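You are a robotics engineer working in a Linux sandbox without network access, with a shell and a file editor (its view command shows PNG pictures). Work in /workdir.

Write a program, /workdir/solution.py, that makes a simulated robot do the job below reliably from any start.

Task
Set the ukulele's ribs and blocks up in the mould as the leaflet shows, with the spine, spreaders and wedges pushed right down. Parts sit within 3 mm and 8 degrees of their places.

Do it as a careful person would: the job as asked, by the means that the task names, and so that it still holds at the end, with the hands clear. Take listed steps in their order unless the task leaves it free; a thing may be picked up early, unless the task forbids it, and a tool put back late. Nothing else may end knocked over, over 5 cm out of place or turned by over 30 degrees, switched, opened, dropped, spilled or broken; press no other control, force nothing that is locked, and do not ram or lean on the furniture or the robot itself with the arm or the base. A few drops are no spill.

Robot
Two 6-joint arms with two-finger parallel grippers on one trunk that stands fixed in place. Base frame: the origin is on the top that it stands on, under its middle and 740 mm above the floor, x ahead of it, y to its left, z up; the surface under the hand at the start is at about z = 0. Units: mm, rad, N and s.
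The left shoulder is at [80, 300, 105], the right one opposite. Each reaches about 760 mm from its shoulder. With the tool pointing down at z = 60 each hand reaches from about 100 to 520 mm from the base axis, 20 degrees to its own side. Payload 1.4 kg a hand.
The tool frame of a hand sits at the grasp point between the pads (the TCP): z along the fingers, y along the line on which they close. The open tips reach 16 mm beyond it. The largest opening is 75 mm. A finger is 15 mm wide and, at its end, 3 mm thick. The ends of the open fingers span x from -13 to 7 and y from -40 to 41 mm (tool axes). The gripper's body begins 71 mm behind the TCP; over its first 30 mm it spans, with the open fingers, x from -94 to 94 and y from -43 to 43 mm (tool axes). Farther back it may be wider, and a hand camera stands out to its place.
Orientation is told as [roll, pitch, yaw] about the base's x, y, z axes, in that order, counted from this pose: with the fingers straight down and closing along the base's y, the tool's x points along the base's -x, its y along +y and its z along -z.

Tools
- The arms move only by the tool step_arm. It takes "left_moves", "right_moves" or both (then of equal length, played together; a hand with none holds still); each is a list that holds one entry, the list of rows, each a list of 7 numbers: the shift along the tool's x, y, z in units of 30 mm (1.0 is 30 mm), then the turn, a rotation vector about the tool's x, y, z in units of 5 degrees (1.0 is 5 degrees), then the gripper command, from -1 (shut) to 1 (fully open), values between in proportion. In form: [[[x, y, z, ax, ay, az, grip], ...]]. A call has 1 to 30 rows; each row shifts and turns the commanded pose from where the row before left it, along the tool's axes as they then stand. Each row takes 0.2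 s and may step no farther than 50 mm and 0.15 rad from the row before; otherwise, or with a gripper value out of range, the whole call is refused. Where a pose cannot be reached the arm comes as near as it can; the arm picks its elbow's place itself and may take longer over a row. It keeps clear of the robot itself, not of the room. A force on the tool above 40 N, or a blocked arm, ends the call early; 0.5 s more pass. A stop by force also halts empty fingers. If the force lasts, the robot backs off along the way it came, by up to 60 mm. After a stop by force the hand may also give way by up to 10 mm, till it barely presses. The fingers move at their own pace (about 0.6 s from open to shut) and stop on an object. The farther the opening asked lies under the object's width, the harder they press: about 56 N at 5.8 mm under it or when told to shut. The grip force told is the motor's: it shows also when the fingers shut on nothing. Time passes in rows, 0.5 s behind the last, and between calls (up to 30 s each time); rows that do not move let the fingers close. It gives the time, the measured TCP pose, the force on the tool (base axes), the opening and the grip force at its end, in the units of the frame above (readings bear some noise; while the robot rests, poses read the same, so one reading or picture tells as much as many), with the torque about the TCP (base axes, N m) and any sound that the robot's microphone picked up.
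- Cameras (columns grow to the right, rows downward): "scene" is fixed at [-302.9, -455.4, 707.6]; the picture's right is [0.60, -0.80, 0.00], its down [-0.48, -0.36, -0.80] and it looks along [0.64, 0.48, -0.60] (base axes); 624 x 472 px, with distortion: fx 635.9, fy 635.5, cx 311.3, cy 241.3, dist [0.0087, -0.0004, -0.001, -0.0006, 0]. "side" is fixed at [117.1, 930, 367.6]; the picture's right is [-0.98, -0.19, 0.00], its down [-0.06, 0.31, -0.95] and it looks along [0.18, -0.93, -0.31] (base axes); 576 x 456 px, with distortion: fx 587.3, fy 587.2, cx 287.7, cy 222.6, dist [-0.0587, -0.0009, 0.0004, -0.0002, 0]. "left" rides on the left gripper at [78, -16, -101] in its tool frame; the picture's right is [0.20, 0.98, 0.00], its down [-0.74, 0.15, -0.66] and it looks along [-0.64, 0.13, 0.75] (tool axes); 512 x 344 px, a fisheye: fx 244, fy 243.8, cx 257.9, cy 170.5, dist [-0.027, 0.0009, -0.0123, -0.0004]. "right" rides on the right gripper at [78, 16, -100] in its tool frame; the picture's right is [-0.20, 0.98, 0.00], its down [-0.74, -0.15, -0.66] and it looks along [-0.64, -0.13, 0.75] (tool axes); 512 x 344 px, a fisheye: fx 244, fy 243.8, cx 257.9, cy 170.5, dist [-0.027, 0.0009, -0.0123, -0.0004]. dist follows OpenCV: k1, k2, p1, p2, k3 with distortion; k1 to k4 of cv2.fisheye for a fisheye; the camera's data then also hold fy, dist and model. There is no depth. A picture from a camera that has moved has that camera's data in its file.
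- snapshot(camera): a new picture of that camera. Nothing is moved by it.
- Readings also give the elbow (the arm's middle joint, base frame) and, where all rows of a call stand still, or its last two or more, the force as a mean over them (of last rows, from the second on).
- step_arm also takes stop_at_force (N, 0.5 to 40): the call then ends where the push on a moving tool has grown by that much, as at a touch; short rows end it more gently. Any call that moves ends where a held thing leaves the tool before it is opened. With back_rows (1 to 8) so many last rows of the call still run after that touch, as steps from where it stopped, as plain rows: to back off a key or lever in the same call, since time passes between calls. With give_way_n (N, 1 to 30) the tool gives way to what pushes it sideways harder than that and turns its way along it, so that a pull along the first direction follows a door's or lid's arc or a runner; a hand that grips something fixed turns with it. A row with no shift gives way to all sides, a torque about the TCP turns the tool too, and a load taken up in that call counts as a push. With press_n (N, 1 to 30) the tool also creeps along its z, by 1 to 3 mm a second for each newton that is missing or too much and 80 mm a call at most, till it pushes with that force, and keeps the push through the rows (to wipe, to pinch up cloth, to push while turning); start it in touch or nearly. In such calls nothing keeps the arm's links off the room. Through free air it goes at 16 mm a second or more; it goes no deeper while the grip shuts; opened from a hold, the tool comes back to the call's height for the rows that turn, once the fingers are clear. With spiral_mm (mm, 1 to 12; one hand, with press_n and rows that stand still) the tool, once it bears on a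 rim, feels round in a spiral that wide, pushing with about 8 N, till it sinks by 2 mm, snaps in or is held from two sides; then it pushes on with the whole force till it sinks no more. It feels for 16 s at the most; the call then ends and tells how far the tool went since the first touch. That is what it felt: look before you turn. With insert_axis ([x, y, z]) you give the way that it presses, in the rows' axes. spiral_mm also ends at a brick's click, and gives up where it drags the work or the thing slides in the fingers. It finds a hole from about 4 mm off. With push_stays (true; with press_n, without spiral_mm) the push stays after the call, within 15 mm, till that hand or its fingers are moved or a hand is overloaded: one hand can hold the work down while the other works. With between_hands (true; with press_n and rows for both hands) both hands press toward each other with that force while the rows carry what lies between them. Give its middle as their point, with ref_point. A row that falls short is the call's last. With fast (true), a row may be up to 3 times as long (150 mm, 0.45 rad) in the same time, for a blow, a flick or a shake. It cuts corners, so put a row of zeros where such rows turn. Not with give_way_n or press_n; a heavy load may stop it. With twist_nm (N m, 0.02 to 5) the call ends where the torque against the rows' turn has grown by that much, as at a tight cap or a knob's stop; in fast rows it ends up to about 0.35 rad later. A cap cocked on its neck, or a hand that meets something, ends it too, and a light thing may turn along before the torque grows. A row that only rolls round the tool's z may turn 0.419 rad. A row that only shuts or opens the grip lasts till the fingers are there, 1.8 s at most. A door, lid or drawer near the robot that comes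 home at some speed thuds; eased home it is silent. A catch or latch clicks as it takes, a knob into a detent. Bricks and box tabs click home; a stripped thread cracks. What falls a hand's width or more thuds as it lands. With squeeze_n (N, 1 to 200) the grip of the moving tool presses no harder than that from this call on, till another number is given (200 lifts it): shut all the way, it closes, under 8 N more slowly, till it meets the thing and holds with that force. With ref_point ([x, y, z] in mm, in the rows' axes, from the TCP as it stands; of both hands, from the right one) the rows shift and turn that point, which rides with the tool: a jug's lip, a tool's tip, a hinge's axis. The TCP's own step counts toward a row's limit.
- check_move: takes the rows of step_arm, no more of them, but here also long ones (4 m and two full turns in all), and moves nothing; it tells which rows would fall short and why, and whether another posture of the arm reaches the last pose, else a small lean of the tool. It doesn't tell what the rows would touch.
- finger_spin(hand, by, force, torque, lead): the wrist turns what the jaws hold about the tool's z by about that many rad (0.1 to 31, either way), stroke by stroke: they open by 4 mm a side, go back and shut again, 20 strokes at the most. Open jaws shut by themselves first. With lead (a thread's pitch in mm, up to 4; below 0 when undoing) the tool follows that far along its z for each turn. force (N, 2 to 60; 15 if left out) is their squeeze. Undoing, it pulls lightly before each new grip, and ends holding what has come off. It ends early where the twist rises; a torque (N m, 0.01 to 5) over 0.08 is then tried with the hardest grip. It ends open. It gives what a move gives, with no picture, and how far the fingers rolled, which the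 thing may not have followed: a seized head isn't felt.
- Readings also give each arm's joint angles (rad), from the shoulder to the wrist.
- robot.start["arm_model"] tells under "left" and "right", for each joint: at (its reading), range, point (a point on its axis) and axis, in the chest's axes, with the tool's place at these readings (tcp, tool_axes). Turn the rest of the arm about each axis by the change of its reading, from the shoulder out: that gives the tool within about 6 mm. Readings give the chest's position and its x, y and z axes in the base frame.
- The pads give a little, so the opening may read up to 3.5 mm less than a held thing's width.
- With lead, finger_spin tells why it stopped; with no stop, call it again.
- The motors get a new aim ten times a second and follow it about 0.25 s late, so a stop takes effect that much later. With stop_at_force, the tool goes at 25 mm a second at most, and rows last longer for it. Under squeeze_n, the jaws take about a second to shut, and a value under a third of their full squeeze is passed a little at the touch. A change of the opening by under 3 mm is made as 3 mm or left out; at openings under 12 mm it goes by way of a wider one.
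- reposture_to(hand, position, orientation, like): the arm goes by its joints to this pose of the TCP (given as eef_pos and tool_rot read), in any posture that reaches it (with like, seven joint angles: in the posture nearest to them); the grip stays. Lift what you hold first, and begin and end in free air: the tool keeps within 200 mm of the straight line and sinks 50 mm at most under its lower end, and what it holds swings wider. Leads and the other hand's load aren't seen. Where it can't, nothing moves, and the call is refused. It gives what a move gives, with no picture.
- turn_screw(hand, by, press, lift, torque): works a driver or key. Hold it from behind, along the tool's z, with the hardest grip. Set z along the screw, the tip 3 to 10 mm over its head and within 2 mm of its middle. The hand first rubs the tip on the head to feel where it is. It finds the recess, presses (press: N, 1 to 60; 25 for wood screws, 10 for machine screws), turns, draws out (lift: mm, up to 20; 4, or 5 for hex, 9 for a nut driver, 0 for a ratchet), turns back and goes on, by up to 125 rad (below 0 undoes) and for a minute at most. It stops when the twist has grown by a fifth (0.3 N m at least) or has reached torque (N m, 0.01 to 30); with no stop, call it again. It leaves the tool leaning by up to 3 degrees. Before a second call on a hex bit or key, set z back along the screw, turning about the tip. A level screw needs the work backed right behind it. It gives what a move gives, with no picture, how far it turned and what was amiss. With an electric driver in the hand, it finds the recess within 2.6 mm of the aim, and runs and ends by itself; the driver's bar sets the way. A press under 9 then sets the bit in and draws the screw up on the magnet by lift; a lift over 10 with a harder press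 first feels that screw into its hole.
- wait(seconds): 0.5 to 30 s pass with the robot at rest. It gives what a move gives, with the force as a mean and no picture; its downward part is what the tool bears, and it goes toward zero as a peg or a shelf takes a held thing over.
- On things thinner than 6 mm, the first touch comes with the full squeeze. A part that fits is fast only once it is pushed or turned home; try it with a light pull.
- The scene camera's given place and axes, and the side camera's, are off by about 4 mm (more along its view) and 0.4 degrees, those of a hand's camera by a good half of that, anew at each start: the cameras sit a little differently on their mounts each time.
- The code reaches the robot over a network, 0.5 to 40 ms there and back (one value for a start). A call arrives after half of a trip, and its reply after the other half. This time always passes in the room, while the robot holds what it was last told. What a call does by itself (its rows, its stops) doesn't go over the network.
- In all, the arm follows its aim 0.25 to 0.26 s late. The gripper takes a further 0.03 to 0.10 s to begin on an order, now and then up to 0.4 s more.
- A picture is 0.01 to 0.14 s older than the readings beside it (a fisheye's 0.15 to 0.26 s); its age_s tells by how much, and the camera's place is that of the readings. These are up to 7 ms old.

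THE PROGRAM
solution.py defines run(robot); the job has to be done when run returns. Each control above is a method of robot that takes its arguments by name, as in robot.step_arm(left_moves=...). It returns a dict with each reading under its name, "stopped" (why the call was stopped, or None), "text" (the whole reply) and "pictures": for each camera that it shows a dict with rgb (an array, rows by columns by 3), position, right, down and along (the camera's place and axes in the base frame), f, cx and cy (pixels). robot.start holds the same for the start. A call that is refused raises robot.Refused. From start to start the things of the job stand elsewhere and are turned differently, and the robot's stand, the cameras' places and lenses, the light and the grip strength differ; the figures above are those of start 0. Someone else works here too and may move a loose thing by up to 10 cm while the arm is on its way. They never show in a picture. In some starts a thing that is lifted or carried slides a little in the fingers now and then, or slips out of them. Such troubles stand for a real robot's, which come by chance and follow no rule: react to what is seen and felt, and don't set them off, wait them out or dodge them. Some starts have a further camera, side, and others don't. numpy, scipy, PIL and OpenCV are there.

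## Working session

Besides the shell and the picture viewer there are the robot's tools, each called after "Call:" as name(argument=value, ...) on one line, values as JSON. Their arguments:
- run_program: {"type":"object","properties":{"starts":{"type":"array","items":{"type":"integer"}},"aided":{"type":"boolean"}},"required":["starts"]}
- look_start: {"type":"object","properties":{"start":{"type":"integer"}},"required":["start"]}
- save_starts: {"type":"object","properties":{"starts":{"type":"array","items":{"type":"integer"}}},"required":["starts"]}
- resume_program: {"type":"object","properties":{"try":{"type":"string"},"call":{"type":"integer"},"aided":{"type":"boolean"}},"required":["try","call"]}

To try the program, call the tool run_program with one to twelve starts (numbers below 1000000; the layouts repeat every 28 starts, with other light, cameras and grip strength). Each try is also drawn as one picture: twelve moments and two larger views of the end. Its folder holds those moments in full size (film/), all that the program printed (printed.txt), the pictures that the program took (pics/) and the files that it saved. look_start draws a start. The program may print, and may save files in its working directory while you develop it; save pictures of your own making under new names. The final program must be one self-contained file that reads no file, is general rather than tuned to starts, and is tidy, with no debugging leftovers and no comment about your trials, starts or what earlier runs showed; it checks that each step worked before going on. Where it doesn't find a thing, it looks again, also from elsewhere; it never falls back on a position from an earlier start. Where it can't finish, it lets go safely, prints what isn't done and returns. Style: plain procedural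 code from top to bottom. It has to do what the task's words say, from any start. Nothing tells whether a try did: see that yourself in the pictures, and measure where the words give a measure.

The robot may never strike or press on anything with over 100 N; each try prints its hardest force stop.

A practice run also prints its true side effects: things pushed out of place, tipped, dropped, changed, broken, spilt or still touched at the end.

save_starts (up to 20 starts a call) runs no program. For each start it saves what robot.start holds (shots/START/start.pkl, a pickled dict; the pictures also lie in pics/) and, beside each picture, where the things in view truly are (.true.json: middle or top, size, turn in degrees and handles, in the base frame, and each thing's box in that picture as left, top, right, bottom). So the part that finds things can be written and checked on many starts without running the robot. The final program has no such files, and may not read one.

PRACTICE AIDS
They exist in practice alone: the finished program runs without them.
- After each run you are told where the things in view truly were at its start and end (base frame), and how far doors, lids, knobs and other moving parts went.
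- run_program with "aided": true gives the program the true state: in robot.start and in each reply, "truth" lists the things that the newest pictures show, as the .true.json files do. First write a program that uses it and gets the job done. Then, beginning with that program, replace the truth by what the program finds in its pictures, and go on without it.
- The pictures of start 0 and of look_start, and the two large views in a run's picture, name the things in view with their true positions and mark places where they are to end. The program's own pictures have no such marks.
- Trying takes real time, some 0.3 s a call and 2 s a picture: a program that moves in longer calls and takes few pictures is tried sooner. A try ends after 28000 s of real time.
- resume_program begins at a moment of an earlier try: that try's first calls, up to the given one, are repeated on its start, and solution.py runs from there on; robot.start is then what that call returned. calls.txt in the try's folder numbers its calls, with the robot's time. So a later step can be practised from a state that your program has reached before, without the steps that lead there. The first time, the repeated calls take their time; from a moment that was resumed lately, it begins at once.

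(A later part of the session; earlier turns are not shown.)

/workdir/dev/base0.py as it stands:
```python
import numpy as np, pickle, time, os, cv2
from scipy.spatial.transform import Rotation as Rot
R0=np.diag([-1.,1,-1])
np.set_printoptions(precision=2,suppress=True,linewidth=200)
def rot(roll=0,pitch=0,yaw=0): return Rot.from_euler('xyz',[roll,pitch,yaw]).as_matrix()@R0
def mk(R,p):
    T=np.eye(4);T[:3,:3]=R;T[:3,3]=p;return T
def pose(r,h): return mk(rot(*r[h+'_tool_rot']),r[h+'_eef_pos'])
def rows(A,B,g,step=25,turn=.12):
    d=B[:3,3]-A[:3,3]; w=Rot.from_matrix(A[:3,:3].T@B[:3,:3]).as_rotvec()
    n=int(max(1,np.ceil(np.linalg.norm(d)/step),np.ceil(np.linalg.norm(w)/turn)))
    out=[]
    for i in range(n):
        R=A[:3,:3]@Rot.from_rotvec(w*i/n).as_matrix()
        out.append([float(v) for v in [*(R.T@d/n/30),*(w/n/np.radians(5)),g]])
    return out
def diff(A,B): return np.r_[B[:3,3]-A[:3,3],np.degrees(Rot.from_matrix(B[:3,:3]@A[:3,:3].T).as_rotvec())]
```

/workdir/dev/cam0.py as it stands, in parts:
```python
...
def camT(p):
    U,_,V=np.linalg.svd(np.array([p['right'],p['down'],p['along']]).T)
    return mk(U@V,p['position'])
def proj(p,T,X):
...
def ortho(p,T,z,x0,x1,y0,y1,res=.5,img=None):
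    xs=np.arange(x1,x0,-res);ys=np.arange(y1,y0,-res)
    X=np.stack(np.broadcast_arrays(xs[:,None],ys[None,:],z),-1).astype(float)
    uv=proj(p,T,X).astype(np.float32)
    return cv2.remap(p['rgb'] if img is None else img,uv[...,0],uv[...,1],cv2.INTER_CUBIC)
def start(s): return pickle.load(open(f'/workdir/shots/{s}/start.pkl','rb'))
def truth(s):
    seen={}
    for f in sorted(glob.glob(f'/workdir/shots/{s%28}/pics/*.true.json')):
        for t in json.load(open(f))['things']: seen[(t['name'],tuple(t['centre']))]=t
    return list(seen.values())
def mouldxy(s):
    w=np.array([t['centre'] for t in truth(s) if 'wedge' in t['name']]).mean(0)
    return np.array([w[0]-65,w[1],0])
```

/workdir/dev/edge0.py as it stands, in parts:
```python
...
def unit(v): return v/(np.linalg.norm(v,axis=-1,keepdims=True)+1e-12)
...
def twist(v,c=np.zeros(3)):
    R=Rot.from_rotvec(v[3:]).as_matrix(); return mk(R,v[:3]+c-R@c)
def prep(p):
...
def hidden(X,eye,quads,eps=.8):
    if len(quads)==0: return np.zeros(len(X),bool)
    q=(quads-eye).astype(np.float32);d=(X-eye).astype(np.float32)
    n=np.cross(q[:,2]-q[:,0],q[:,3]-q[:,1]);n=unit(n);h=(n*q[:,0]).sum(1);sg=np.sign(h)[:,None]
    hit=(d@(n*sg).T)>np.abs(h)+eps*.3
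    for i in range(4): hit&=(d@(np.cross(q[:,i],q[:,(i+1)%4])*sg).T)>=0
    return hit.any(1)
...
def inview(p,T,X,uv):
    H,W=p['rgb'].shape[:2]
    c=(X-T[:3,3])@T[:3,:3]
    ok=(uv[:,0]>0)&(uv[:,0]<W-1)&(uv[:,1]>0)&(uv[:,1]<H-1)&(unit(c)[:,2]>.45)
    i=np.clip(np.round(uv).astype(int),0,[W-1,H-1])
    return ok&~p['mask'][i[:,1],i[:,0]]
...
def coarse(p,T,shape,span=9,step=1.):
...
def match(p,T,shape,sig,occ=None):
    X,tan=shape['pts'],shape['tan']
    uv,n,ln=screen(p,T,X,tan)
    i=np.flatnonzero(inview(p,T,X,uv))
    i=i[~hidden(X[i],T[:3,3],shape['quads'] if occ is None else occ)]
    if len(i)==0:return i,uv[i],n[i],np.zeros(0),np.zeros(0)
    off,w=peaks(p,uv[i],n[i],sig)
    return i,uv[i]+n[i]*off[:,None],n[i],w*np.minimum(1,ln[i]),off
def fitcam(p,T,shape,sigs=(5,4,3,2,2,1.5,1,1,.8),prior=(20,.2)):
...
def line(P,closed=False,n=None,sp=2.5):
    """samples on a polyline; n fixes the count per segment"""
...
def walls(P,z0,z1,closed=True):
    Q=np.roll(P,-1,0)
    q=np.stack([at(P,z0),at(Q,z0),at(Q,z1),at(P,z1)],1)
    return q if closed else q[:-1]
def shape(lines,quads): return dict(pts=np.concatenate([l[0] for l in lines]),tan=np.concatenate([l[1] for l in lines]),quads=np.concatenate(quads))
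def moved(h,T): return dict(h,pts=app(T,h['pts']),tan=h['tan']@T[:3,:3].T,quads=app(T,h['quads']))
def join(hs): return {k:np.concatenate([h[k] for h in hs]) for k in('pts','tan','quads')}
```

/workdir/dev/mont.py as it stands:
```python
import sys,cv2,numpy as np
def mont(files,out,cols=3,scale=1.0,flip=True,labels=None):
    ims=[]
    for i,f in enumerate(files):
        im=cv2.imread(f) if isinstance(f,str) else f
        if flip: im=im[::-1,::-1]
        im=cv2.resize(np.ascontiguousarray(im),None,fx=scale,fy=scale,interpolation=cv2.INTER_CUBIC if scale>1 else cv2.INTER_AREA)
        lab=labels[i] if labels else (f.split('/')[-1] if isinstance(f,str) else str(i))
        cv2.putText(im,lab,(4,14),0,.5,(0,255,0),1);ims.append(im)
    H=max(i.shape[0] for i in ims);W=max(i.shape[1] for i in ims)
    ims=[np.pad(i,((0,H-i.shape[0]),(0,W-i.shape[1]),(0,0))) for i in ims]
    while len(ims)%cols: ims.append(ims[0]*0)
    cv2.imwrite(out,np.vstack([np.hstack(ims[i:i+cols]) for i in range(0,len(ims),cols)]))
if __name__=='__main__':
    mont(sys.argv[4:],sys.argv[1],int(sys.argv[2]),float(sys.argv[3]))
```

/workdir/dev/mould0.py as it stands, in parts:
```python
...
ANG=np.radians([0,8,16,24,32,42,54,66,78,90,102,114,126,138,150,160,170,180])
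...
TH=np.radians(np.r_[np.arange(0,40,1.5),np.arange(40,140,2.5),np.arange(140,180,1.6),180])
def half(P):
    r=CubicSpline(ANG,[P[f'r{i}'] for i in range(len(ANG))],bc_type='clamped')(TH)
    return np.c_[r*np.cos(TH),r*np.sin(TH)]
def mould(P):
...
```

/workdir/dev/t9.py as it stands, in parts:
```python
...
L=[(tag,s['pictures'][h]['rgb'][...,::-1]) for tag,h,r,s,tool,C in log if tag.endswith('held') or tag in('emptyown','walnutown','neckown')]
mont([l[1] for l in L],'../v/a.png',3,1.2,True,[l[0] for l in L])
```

View /workdir/v/a.png

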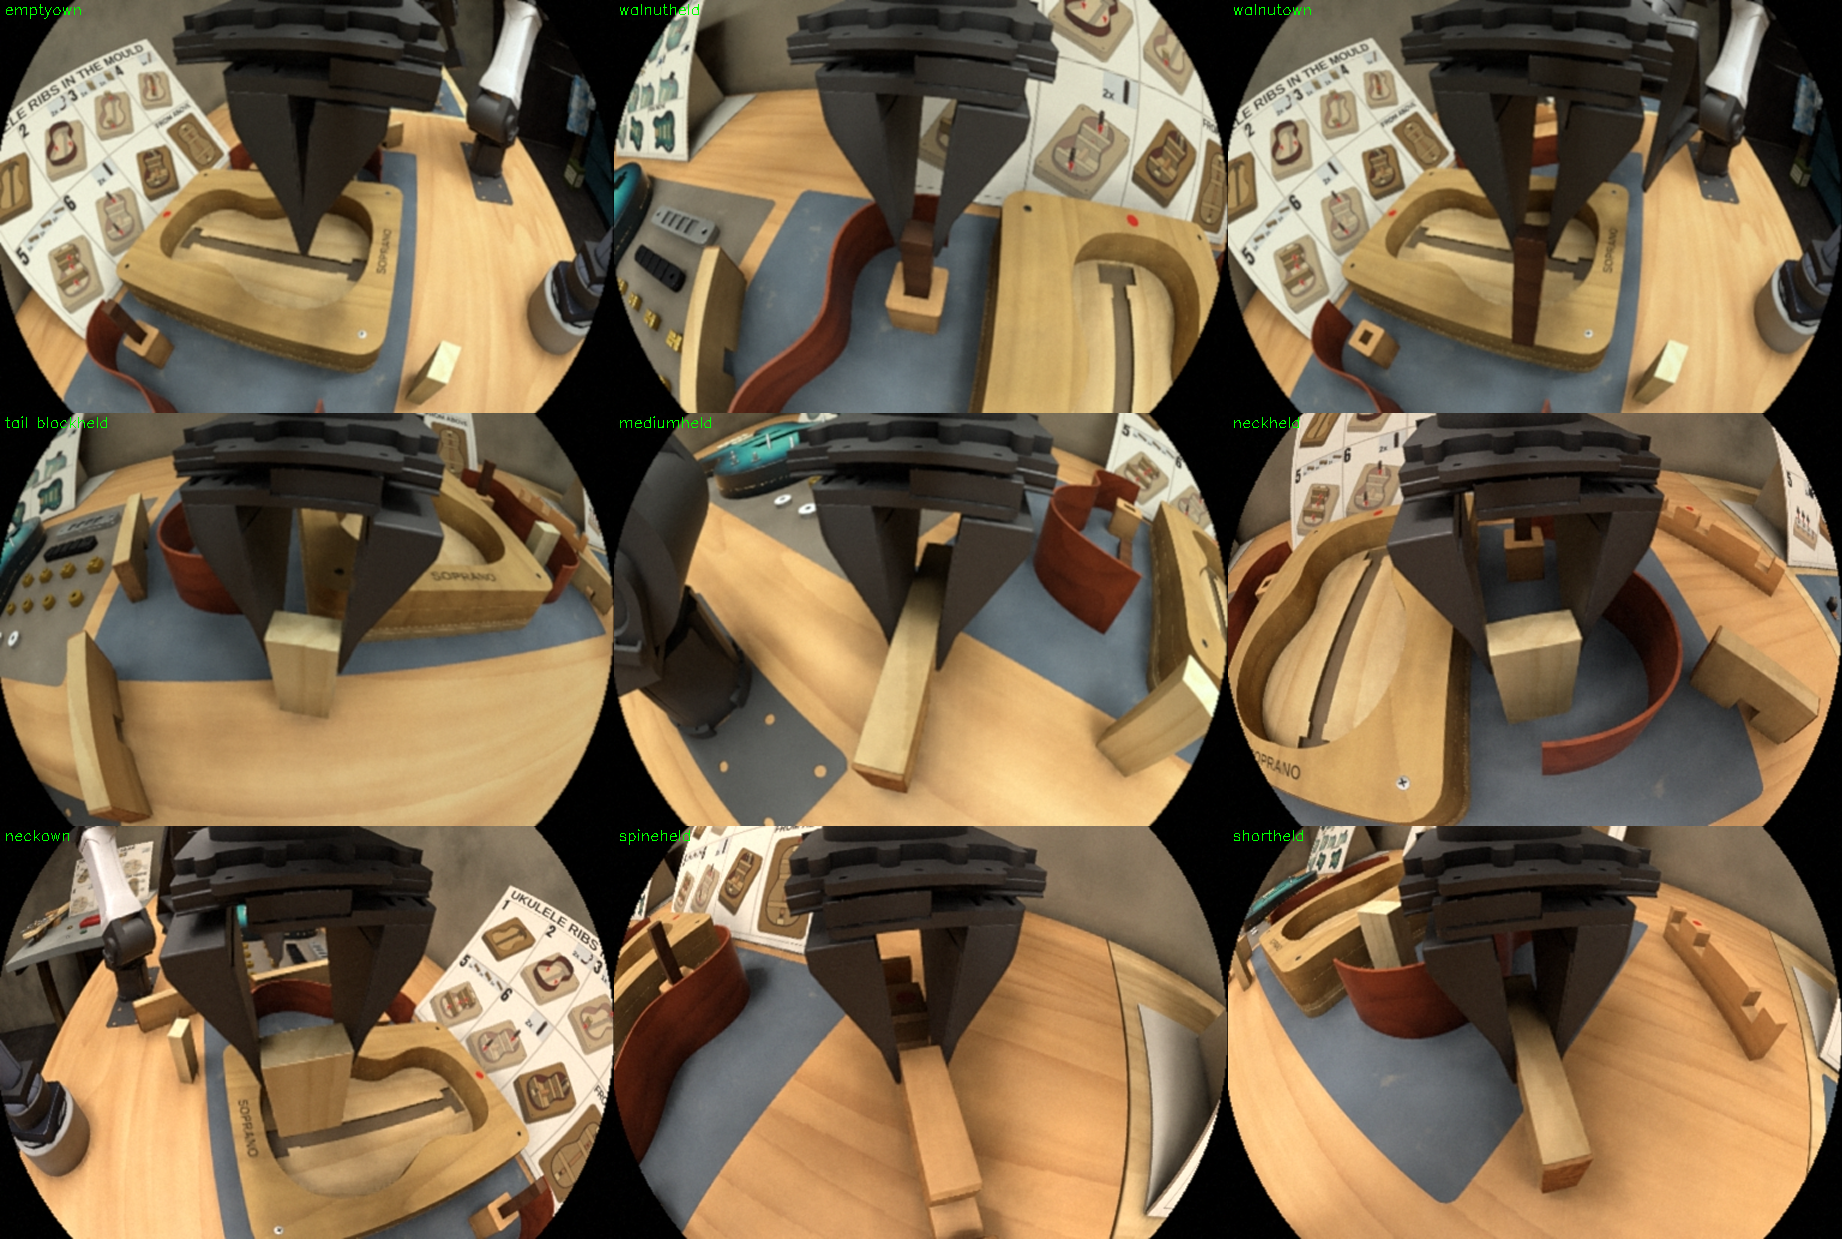

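```bash
cd /workdir/dev; cat > parts0.py <<'E'
from ba0 import *
def Tz(x,y,yaw,z=0): return mk(Rot.from_euler('z',yaw).as_matrix(),[x,y,z])
def box(x0,x1,y0,y1,z0,z1,e=.3):
    P=np.array([[x0+e,y0+e],[x1-e,y0+e],[x1-e,y1-e],[x0+e,y1-e]])
    return np.r_[walls(P,z0+e,z1-e),[at(P,z1-e)],[at(P,z0+e)]]
def slab(prof,t,n,boxes,nc=6):
    prof=np.array(prof,float)
    L=[line(np.c_[prof[:,0],np.full(len(prof),s*t/2),prof[:,1]],True,n) for s in(1,-1)]
    L+=[line([[x,-t/2,z],[x,t/2,z]],n=nc) for x,z in prof]
    return shape(L,[box(a,b,-t/2,t/2,c,d) for a,b,c,d in boxes])
def block(w,t,h): return slab([(-w/2,0),(w/2,0),(w/2,h),(-w/2,h)],t,[14,25,14,25],[(-w/2,w/2,0,h)])
def spine(P):
    L,h,d,w=P['sL']/2,P['sH'],P['sD'],P['sW']/2;c=[P['s1'],P['s2'],P['s3']]
    prof=[(L,h),(L,0),(-L,0),(-L,h)]
    for x in c:prof+=[(x-w,h),(x-w,d),(x+w,d),(x+w,h)]
    xs=[-L]+[x+s*w for x in c for s in(-1,1)]+[L]
    return slab(prof,P['sT'],[14,60,14,6,6,6,6,24,6,6,6,10,6,6,6,3],[(-L,L,0,d)]+[(xs[i],xs[i+1],d-1,h) for i in(0,2,4,6)])
def spreader(P,k):
    L,h,d,w=P[k+'L']/2,P['pH'],P['pD'],P['pW']/2;a,b=P['pA'],P['pB']
    prof=[(L,h),(L,a),(L-b,0),(w,0),(w,d),(-w,d),(-w,0),(-L+b,0),(-L,a),(-L,h)]
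    return slab(prof,P['pT'],[14,3,20,6,6,6,20,3,14,50],[(-L+1,-w,0,d+1),(w,L-1,0,d+1),(-L,L,d,h)])
def ribline(P):
    th=np.radians(P['a0'])+TH*(P['a1']-P['a0'])/180
    r=CubicSpline(ANG,[P[f'b{i}'] for i in range(len(ANG))],bc_type='clamped')(th)
    c=np.c_[r*np.cos(th),r*np.sin(th)];t=unit(np.gradient(c,axis=0));n=np.c_[t[:,1],-t[:,0]]
    return c,c-n*P['bt']
def rib(P,sg):
    o,i=[c*[1,sg] for c in ribline(P)];H=P['bH']
    L=[line(at(c,z),n=1) for c in(o,i) for z in(H,0)]+[line([[*c[k],0],[*c[k],H]],n=16) for c in(o,i) for k in(0,-1)]
    return shape(L,[walls((o+i)[::2]/2,0,H-.2,False)])
def groove(P):
    g=[]
    for i in range(5): g+=[(P[f'g{i}'],P[f'w{i}']),(P[f'g{i+1}'],P[f'w{i}'])]
    g=np.array(g);g=np.r_[g,g[::-1]*[1,-1]];ng=[8,5,5,1,60,1,5,4,8,14,8,4,5,1,60,1,5,5,8,16]
    return shape([line(at(g*[.9995,.99],P['gz']),True,ng)],[walls(g,P['gz']-1,P['floor']-.1)])
E
cat > t10.py <<'E'
from parts0 import *
P,V=pickle.load(open('ba1.pkl','rb'))
V=[v for v in V if v[8]>.36 and v[7]>400]
seen=[];U=[]
for v in V:
    if all(np.linalg.norm(v[1][:3,3]-u[1][:3,3])>12 or v[3]!=u[3] for u in U):U.append(v)
log=pickle.load(open('../runs/003_start0/log.pkl','rb'));M=mould(P)
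for h,r,s in log[1:]:
    p=prep(s['pictures'][h]);T0=camT(p);T0[:3,3]-=mouldxy(0)
    T,n,q,e=fitcam(p,coarse(p,T0,M),M)
    if q>.4 and n>300:U.append([p,T,T0,0,h])
print(len(U))
P.update(sL=171,sH=40,sD=22,sW=18,sT=18,s1=-58.5,s2=23,s3=68,longL=152,mediumL=116,shortL=98,pH=47,pD=17,pW=19,pA=8,pB=2.5,pT=16,nW=38,nT=18,nH=72,tW=30,tT=16,a0=.3,a1=179.7,bt=2.5,bH=55,gz=P['floor']-4,wx=12,wy=14,wH=91,hx=26,hy=28,hH=30,wX=65,wY=152,g0=115.7)
for i in range(18):P[f'b{i}']=P[f'r{i}']-.6
poses=[]
for s in(0,2,24):
    m=mouldxy(s)
    for t in truth(s):
        k=[k for k in('rib','neck','tail block','spine','long','medium','short') if k in t['name']]
        if k:
            k=k[0];x,y,a=t['centre'][0]-m[0],t['centre'][1]-m[1],t['yaw']
            if k=='rib':k='ribL' if y>0 else 'ribR';a-=90*np.sign(y)
            P[f'{s}{k}x'],P[f'{s}{k}y'],P[f'{s}{k}a']=x,y,a;poses+=[f'{s}{k}{c}' for c in'xya']
def builder(s):
    def b(P):
        W=lambda k:Tz(P[f'{s}{k}x'],P[f'{s}{k}y'],np.radians(P[f'{s}{k}a']))
        M=mould(P)
        keep=M['grp']!=5;M['pts'],M['tan']=M['pts'][keep],M['tan'][keep]
        S=[M,groove(P),moved(spine(P),W('spine')),moved(block(P['nW'],P['nT'],P['nH']),W('neck')),moved(block(P['tW'],P['tT'],P['nH']),W('tail block'))]
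        S+=[moved(spreader(P,k),W(k)) for k in('long','medium','short')]
        for k,sg in(('ribL',1),('ribR',-1)):
            S+=[moved(rib(P,sg),W(k)@Tz(0,-sg*40.5,0)),moved(block(P['wx'],P['wy'],P['wH']),Tz(P['wX'],sg*P['wY'],0)),moved(block(P['hx'],P['hy'],P['hH']),Tz(P['wX'],sg*P['wY'],0))]
        return join(S)
    return b
def step(P,free,sig):
    H=np.eye(len(free))*.5;g=np.zeros(len(free));keep=[];se=sw=0
    for s in(0,2,24):
        b=builder(s);S=b(P);idx=[j for j,k in enumerate(free) if not k[0].isdigit() or k.startswith(str(s)) and not k[len(str(s))].isdigit()]
        D=np.array([(b({**P,free[j]:P[free[j]]+.05})['pts']-S['pts'])/.05 for j in idx])
        for v in U:
            if v[3]!=s:continue
            p,T=prep(v[0]),v[1];i,tg,n,w,off=match(p,T,S,sig);X=S['pts'][i]
            f=lambda a:((proj(p,T@twist(a),X)-tg)*n).sum(1)
            r=f(np.zeros(6));e=np.array([.1]*3+[1e-3]*3)
            J=np.array([(f(np.eye(6)[k]*e[k])-r)/e[k] for k in range(6)]).T
            G=np.array([(((proj(p,T,X+np.eye(3)[k]*.1)-tg)*n).sum(1)-r)/.1 for k in range(3)]).T
            K=np.zeros((len(i),len(free)));K[:,idx]=np.einsum('kij,ij->ik',D[:,i],G)
            A=np.linalg.inv(J.T@(J*w[:,None])+np.diag([1e-3]*3+[10]*3));B=J.T@(K*w[:,None]);a=J.T@(w*r)
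            H+=K.T@(K*w[:,None])-B.T@A@B;g+=K.T@(w*r)-B.T@A@a;keep.append((v,A,B,a));se+=(w*off**2).sum();sw+=w.sum()
    d=-np.linalg.solve(H,g)
    for k,x in zip(free,d):P[k]+=x
    for v,A,B,a in keep:v[1]=v[1]@twist(-A@(a+B@d))
    print(sig,round(np.sqrt(se/sw),3),int(sw),round(np.abs(d).max(),2),free[np.abs(d).argmax()],flush=True)
for sig in(3,2):step(P,poses+['top','floor','L','W','hx','hy','hH'],sig)
free=[k for k in P if k not in('wY','wX','wH')]
for sig in(2,1.5,1.2,1,.8,.8,.7,.7):step(P,free,sig)
print({k:round(float(v),2) for k,v in P.items()})
for v in U: v[0].pop('lab');v[0].pop('mask')
pickle.dump((P,U),open('ba2.pkl','wb'))
E
time python3 t10.py
```

```text
152
3 0.791 150391 1.47 hx
2 0.57 148672 1.11 hx
2 0.551 149347 1.08 gz
1.5 0.439 148297 0.97 gz
1.2 0.372 147193 0.44 pB
1 0.346 144820 0.44 hH
0.8 0.318 140793 0.46 hH
0.8 0.314 141193 0.48 hH
0.7 0.296 138506 0.3 hH
0.7 0.294 138840 0.22 bt
{'top': 50.94, 'floor': 15.32, 'L': 144.94, 'W': 107.8, 'rc': 20.63, 'dot': 132.74, 'dotr': 5.08, 'g0': 114.83, 'g1': 97.48, 'g2': 84.87, 'g3': -86.52, 'g4': -98.65, 'g5': -115.67, 'w0': 19.26, 'w1': 7.37, 'w2': 9.34, 'w3': 7.42, 'w4': 15.32, 'r0': 118.98, 'r1': 119.64, 'r2': 119.56, 'r3': 116.44, 'r4': 109.32, 'r5': 93.47, 'r6': 69.4, 'r7': 57.74, 'r8': 56.25, 'r9': 60.61, 'r10': 71.53, 'r11': 85.97, 'r12': 99.71, 'r13': 111.92, 'r14': 119.43, 'r15': 120.72, 'r16': 119.98, 'r17': 118.5, 'sL': 170.11, 'sH': 39.35, 'sD': 21.43, 'sW': 18.46, 'sT': 17.75, 's1': -59.18, 's2': 22.99, 's3': 69.0, 'longL': 151.55, 'mediumL': 115.56, 'shortL': 97.31, 'pH': 46.57, 'pD': 17.59, 'pW': 20.09, 'pA': 5.45, 'pB': 4.78, 'pT': 16.27, 'nW': 37.75, 'nT': 17.33, 'nH': 71.84, 'tW': 29.51, 'tT': 15.9, 'a0': 0.31, 'a1': 178.71, 'bt': 0.48, 'bH': 53.87, 'gz': 15.04, 'wx': 11.43, 'wy':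 13.67, 'wH': 91.0, 'hx': 29.74, 'hy': 30.96, 'hH': 34.55, 'wX': 65.0, 'wY': 152.0, 'b0': 117.85, 'b1': 118.84, 'b2': 118.92, 'b3': 115.88, 'b4': 108.19, 'b5': 91.02, 'b6': 67.01, 'b7': 56.89, 'b8': 55.95, 'b9': 60.35, 'b10': 71.48, 'b11': 86.39, 'b12': 100.03, 'b13': 112.09, 'b14': 118.74, 'b15': 119.83, 'b16': 118.78, 'b17': 117.33, '0ribRx': -0.05, '0ribRy': -179.45, '0ribRa': -0.84, '0ribLx': -2.27, '0ribLy': 188.09, '0ribLa': -3.34, '0neckx': -130.06, '0necky': -161.57, '0necka': -93.35, '0tail blockx': -172.35, '0tail blocky': 107.23, '0tail blocka': -103.04, '0spinex': 40.79, '0spiney': -320.22, '0spinea': -10.86, '0longx': 83.39, '0longy': 279.22, '0longa': 167.25, '0shortx': -97.54, '0shorty': -334.55, '0shorta': -124.48, '0mediumx': -100.28, '0mediumy': 284.14, '0mediuma': 10.66, '2ribRx': -0.31, '2ribRy': -179.54, '2ribRa': -0.73, '2ribLx': -0.39, '2ribLy': 179.61, '2ribLa': 0.74, '2neckx': -155.1, '2necky': -154.68, '2necka': -117.22, '2tail blockx': -186.57, '2tail blocky': 28.76, '2tail blocka': 175.11, '2spinex': 59.18, '2spiney': -325.13, '2spinea': 80.12, '2longx': 69.21, '2longy': 288.82, '2longa': -31.19, '2shortx': -208.29, '2shorty': -163.98, '2shorta': 97.43, '2mediumx': -98.57, '2mediumy': 275.4, '2mediuma': -9.06, '24ribRx': -0.2, '24ribRy': -179.62, '24ribRa': -0.77, '24ribLx': -0.6, '24ribLy': 179.69, '24ribLa': 0.61, '24neckx': -142.89, '24necky': -166.32, '24necka': -124.11, '24tail blockx': -270.77, '24tail blocky': 85.41, '24tail blocka': 156.69, '24spinex': 24.66, '24spiney': -287.28, '24spinea': 160.04, '24longx': 61.89, '24longy': 289.66, '24longa': 30.16, '24shortx': -172.2, '24shorty': -269.42, '24shorta': -93.46, '24mediumx': -162.1, '24mediumy': 297.31, '24mediuma': 51.8}
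real	1m56.296s
user	2m39.463s
sys	0m0.768s
```

```bash
cd /workdir/dev; cat > t11.py <<'E'
from parts0 import *
P,U=pickle.load(open('ba2.pkl','rb'))
def best(X,cond,n=1,shapes=None):
    c=[]
    for v in U:
        p,T=v[0],v[1];prep(p);uv=proj(p,T,X)
        if inview(p,T,X,uv).all() and cond(T[:3,3]-X.mean(0),v) and not hidden(X,T[:3,3],MQ).any():c.append((np.linalg.norm(T[:3,3]-X.mean(0)),v))
    return [v for d,v in sorted(c,key=lambda a:a[0])[:n]]
MQ=mould(P)['quads']
def tile(c,z,cond,half=(22,25)):
    X=np.array([[c[0]+a,c[1]+b,z] for a in(-6,6) for b in(-8,8)])
    v=best(X,cond)[0];im=ortho(v[0],v[1],z,c[0]-half[0],c[0]+half[0],c[1]-half[1],c[1]+half[1],.1)[...,::-1].copy()
    im=(255*(im/255)**.8).astype(np.uint8)
    for k in range(0,500,50):im[:8,k]=im[-8:,k]=(255,255,0)
    for k in range(20,440,50):im[k,:8]=im[k,-8:]=(255,255,0)
    cv2.putText(im,f'{c} cam {np.round(v[1][:3,3]-X.mean(0))}',(5,25),0,.55,(0,255,0),2);return im
f=P['floor']
A=[tile((102,0),f,lambda d,v:d[0]<-60 and abs(d[1])<40),tile((102,0),f,lambda d,v:d[1]>70),tile((-100,0),f,lambda d,v:d[1]>70),tile((-100,0),f,lambda d,v:d[1]<-70)]
B=[tile((0,192),55,lambda d,v:v[3]==2 and abs(d[1])<40),tile((-110,145),55,lambda d,v:v[3]==2 and d[1]>-20),tile((110,150),55,lambda d,v:v[3]==2),tile((-55,215),55,lambda d,v:v[3]==24 and abs(d[1])<50)]
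cv2.imwrite('../v/a.png',np.vstack([np.hstack(A),np.hstack(B)]))
E
python3 t11.py
```

```text
Traceback (most recent call last):
  File "/workdir/dev/t11.py", line 19, in <module>
    B=[tile((0,192),55,lambda d,v:v[3]==2 and abs(d[1])<40),tile((-110,145),55,lambda d,v:v[3]==2 and d[1]>-20),tile((110,150),55,lambda d,v:v[3]==2),tile((-55,215),55,lambda d,v:v[3]==24 and abs(d[1])<50)]
       ~~~~^^^^^^^^^^^^^^^^^^^^^^^^^^^^^^^^^^^^^^^^^^^^^^^^
  File "/workdir/dev/t11.py", line 12, in tile
    v=best(X,cond)[0];im=ortho(v[0],v[1],z,c[0]-half[0],c[0]+half[0],c[1]-half[1],c[1]+half[1],.1)[...,::-1].copy()
      ~~~~~~~~~~~~^^^
IndexError: list index out of range
```

View /workdir/v/a.png

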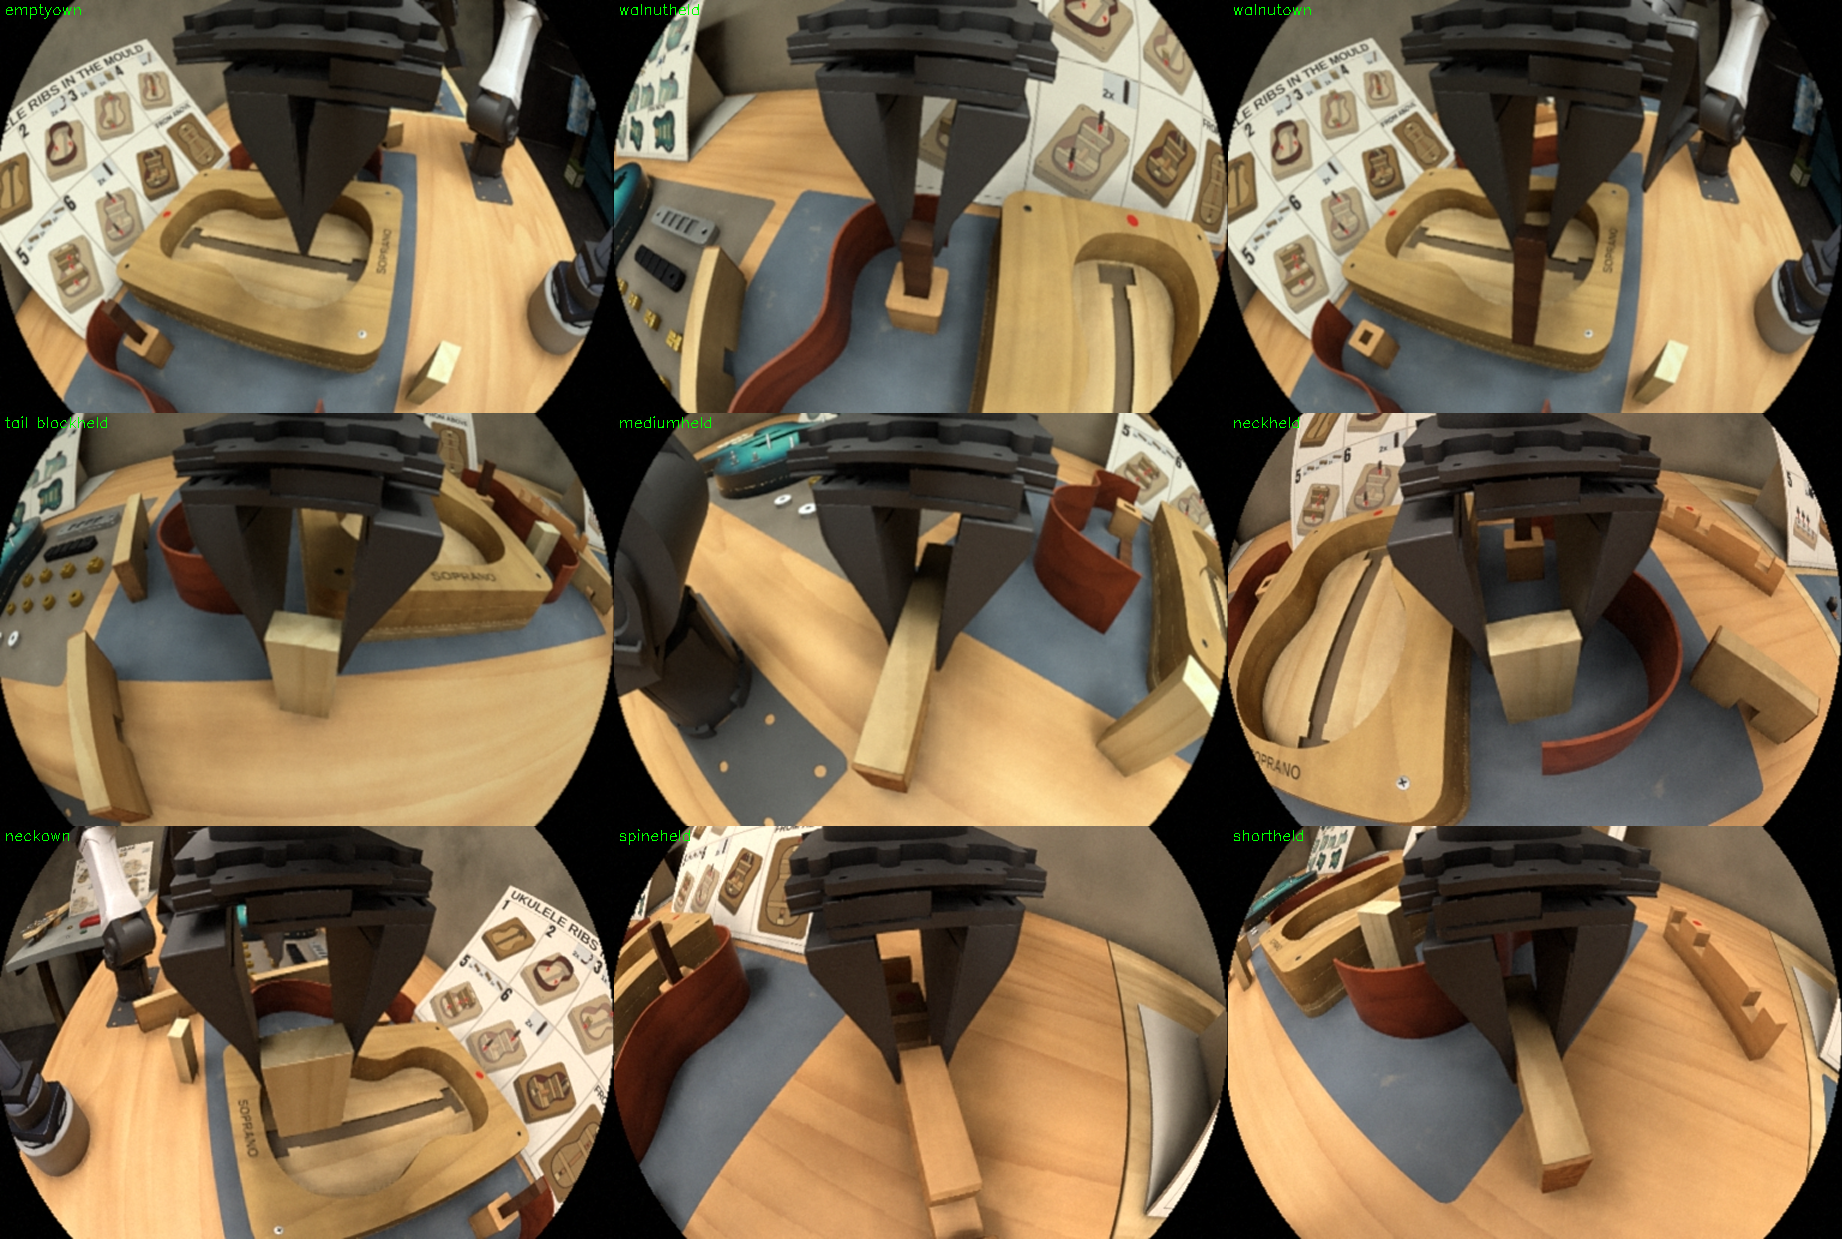

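```bash
cd /workdir/dev; python3 - <<'E'
s=open('t11.py').read()
s=s.replace("if inview(p,T,X,uv).all() and","p['mask'][3:-3,3:-3]&=(p['rgb'][3:-3,3:-3,0].astype(int)-p['rgb'][3:-3,3:-3,2]<12)\n        if inview(p,T,X,uv).mean()>.7 and")
s=s.replace("lambda d,v:v[3]==2 and abs(d[1])<40","lambda d,v:v[3]!=0").replace("lambda d,v:v[3]==2 and d[1]>-20","lambda d,v:v[3]!=0").replace("lambda d,v:v[3]==24 and abs(d[1])<50","lambda d,v:v[3]!=0").replace("lambda d,v:v[3]==2)","lambda d,v:v[3]!=0)")
open('t11.py','w').write(s)
E
rm ../v/a.png; python3 t11.py
```

```text
(no output)
```

View /workdir/v/a.png

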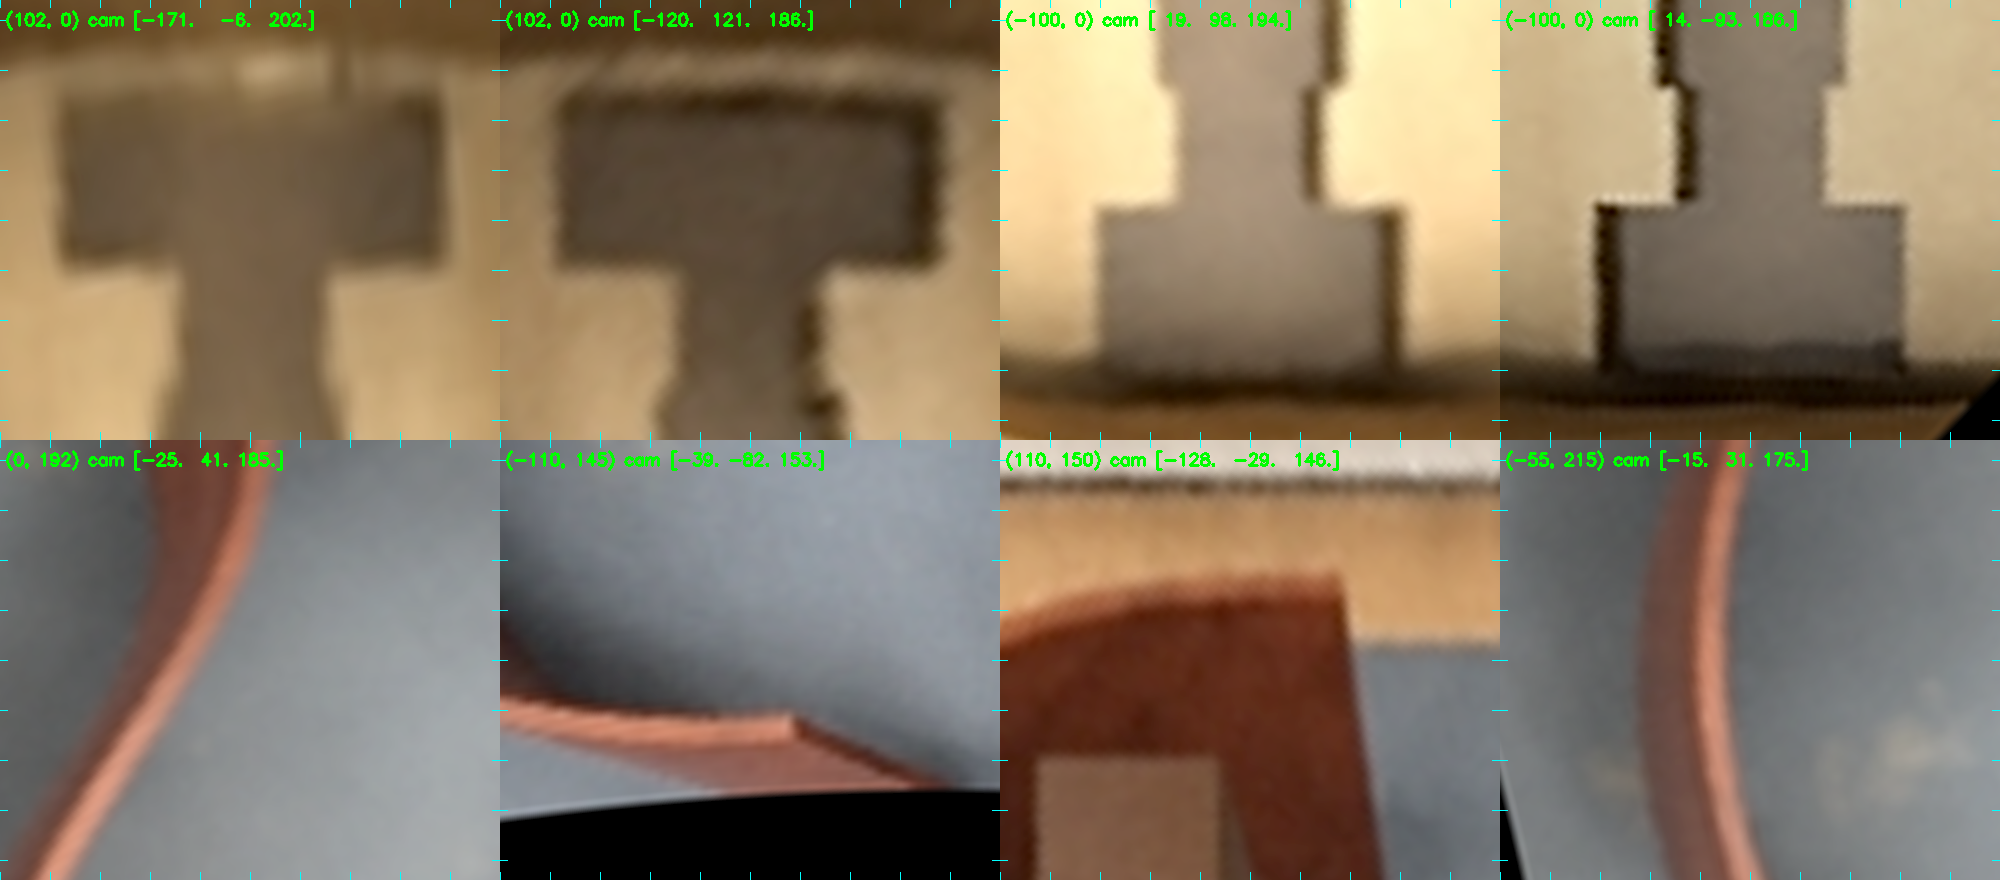

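```bash
cd /workdir/dev
cat > t12.py <<'E'
from parts0 import *
from mont import mont
log=pickle.load(open('../runs/006_start5/log.pkl','rb'))[1:]
ims=[]
for k,(tag,h,r,s,tool,C) in enumerate(log):
    if k in(20,22,27) :
        p=s['pictures'][h];o='left' if h=='right' else 'right';Cl=inv(tool[o])@C
        print(k,tag,Cl[:3,3])
        if k!=22:
            u,v=np.meshgrid(np.arange(150,-150,-.5),np.arange(-230,40,.5));X=np.stack([u,0*u+8,v],-1)
        else:
            u,v=np.meshgrid(np.arange(150,-150,-.5),np.arange(-230,40,.5));X=np.stack([0*u-8,u,v],-1)
        uv=proj(p,Cl,X).astype(np.float32);im=cv2.remap(p['rgb'],uv[...,0],uv[...,1],cv2.INTER_CUBIC)[...,::-1];im=(255*(im/255)**.55).astype(np.uint8)
        im[60::40,::6]=(255,255,0);im[::6,20::40]=(255,255,0);im[460,::2]=im[::2,300]=(0,0,255);ims.append(im)
mont(ims,'../v/a.png',3,1,False)
E
python3 t12.py
```

```text
20 empty [  80.15 -241.79  -29.25]
22 empty [-223.98 -103.59  -24.97]
27 walnut [  96.82 -228.75   58.29]
```

View /workdir/v/a.png

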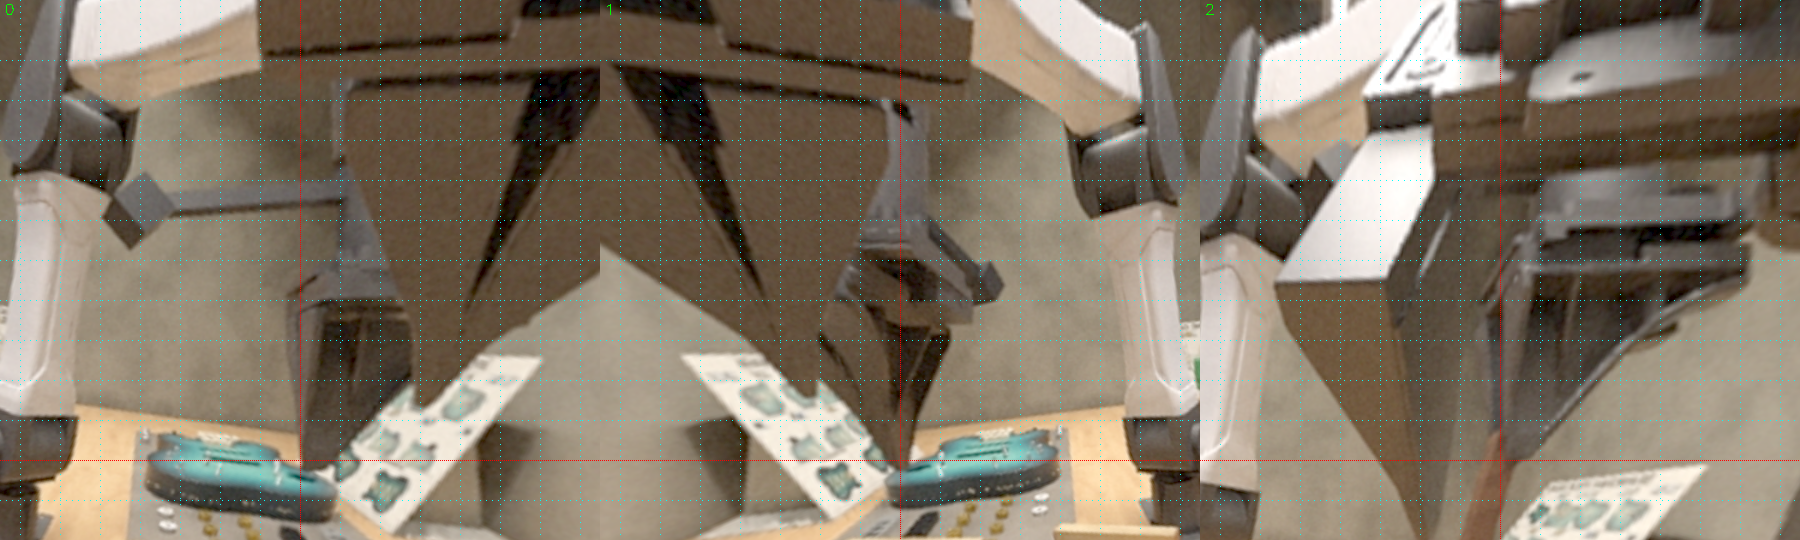

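```bash
cd /workdir/dev; cat > t12.py <<'E'
from parts0 import *
from mont import mont
log=pickle.load(open('../runs/006_start5/log.pkl','rb'))[1:]
ims=[]
for k,(tag,h,r,s,tool,C) in enumerate(log):
    if tag=='fing' and h=='left':
        print(k,r['left_opening'])
        im=s['pictures'][h]['rgb'][::-1,::-1,::-1][:240,90:450];im=(255*np.clip(im/170,0,1)**.7).astype(np.uint8)
        im=cv2.resize(im,None,fx=2.5,fy=2.5,interpolation=cv2.INTER_CUBIC);ims.append(im)
mont([ims[0],ims[2]],'../v/a.png',2,1,False)
E
python3 t12.py
```

```text
12 75.0
14 49.0
16 19.0
18 0.0
```

View /workdir/v/a.png

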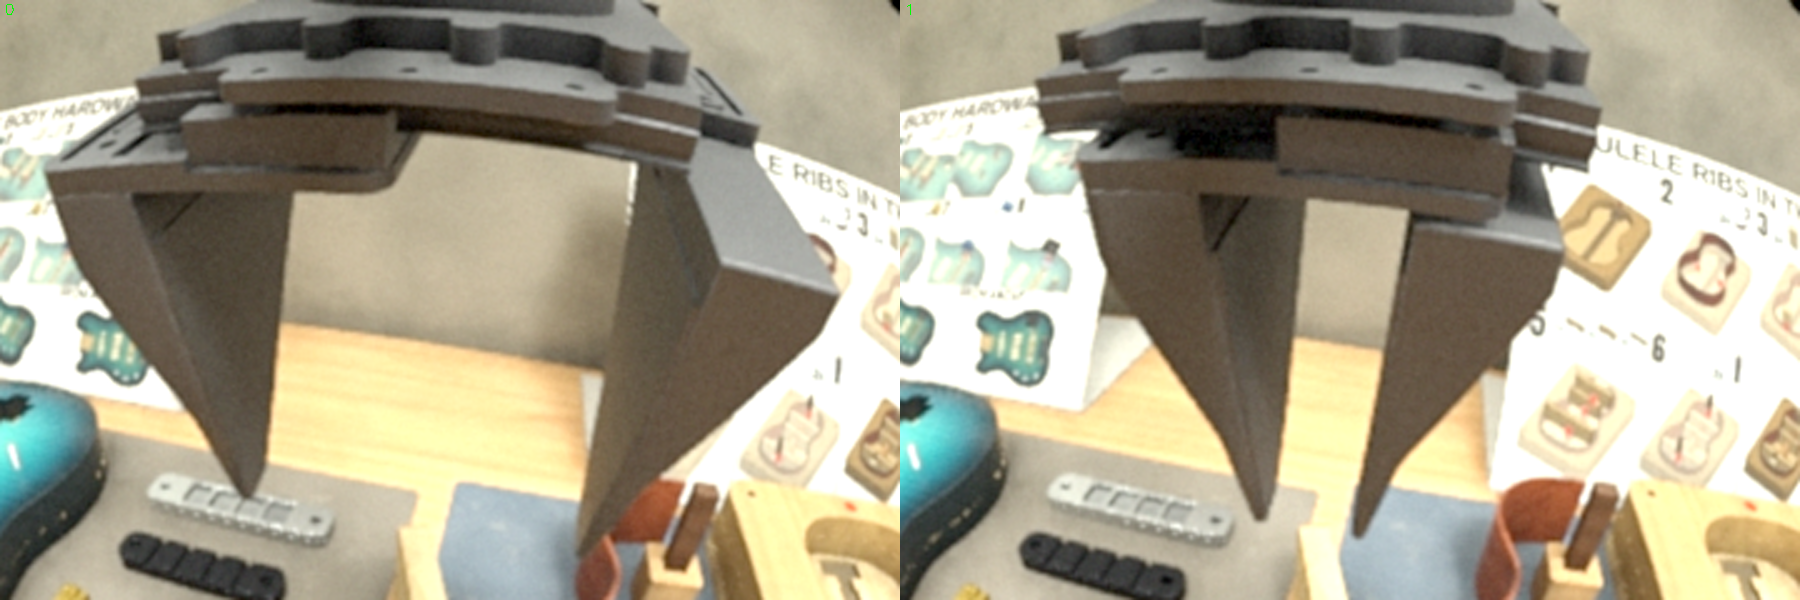

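```bash
cd /workdir/dev; cat > t13.py <<'E'
from parts0 import *
from base0 import pose
L=pickle.load(open('../runs/006_start5/log.pkl','rb'));log=L[1:]
r=log[12][2];p=log[12][3]['pictures']['left'];mount=inv(pose(r,'left'))@camT(p);print(mount)
def uv(x,y): return np.array([511-(90+(x+.5)/2.5-.5),343-((y+.5)/2.5-.5)])
def tri(a,b,sg):
    A=np.zeros((3,3));B=np.zeros(3);o=[]
    for q,op in((a,75),(b,19)):
        d=ray(p,mount,uv(*q))[0];c=mount[:3,3]-[0,sg*op/2,0];M=np.eye(3)-np.outer(d,d);A+=M;B+=M@c;o.append((c,d))
    X=np.linalg.solve(A,B);return X,np.linalg.norm(np.cross(X-o[0][0],o[0][1]))
for n,a,b,sg in(('R tip',(582,555),(458,537),-1),('R outer',(837,295),(663,247),-1),('R inner',(720,263),(508,247),-1),('R kink',(650,490),(497,465),-1),('L tip',(248,496),(362,519),1),('L far',(266,467),(379,483),1),('L outer',(82,272),(210,280),1),('L inner',(152,240),(312,252),1),('L top',(48,178),(182,152),1)):
    print(n,*tri(a,b,sg))
# tips in all start pictures
for h in('left','right'):
    o=[]
    for s in range(28):
        d=start(s);q=d['pictures'][h];o.append((inv(pose(d,h))@camT(q))[:3,3])
    print(h,np.mean(o,0),np.std(o,0))
acc=[]
for h in('left','right'):
    ims=np.array([start(s)['pictures'][h]['rgb'].max(-1)<100 for s in range(28)]).mean(0);acc.append((ims[::-1,::-1]*255).astype(np.uint8))
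cv2.imwrite('../v/a.png',np.hstack(acc))
E
python3 t13.py
```

```text
[[   0.2    -0.74   -0.64   78.33]
 [   0.98    0.15    0.13  -16.32]
 [  -0.     -0.66    0.75 -100.65]
 [   0.      0.      0.      1.  ]]
R tip [ 7.89 -3.14 14.52] 0.09986803567599777
R outer [  7.73 -25.99 -62.09] 0.28547093987781463
R inner [ 11.18  -5.49 -62.13] 1.4587934300087875
R kink [ 11.89  -8.59 -17.38] 0.13918191167760952
L tip [ 7.55 -0.26 14.49] 0.10829557077005837
L far [-1.36 -2.05 13.09] 0.468775658660767
L outer [  6.98  21.9  -47.11] 0.15403133076571449
L inner [  7.45   3.16 -54.33] 0.33408239676751844
L top [  6.89  22.16 -68.61] 1.2594349798287514
left [  78.07  -16.12 -100.66] [0.38 0.31 0.15]
right [ 78.08  16.34 -99.73] [0.8  0.73 0.19]
```

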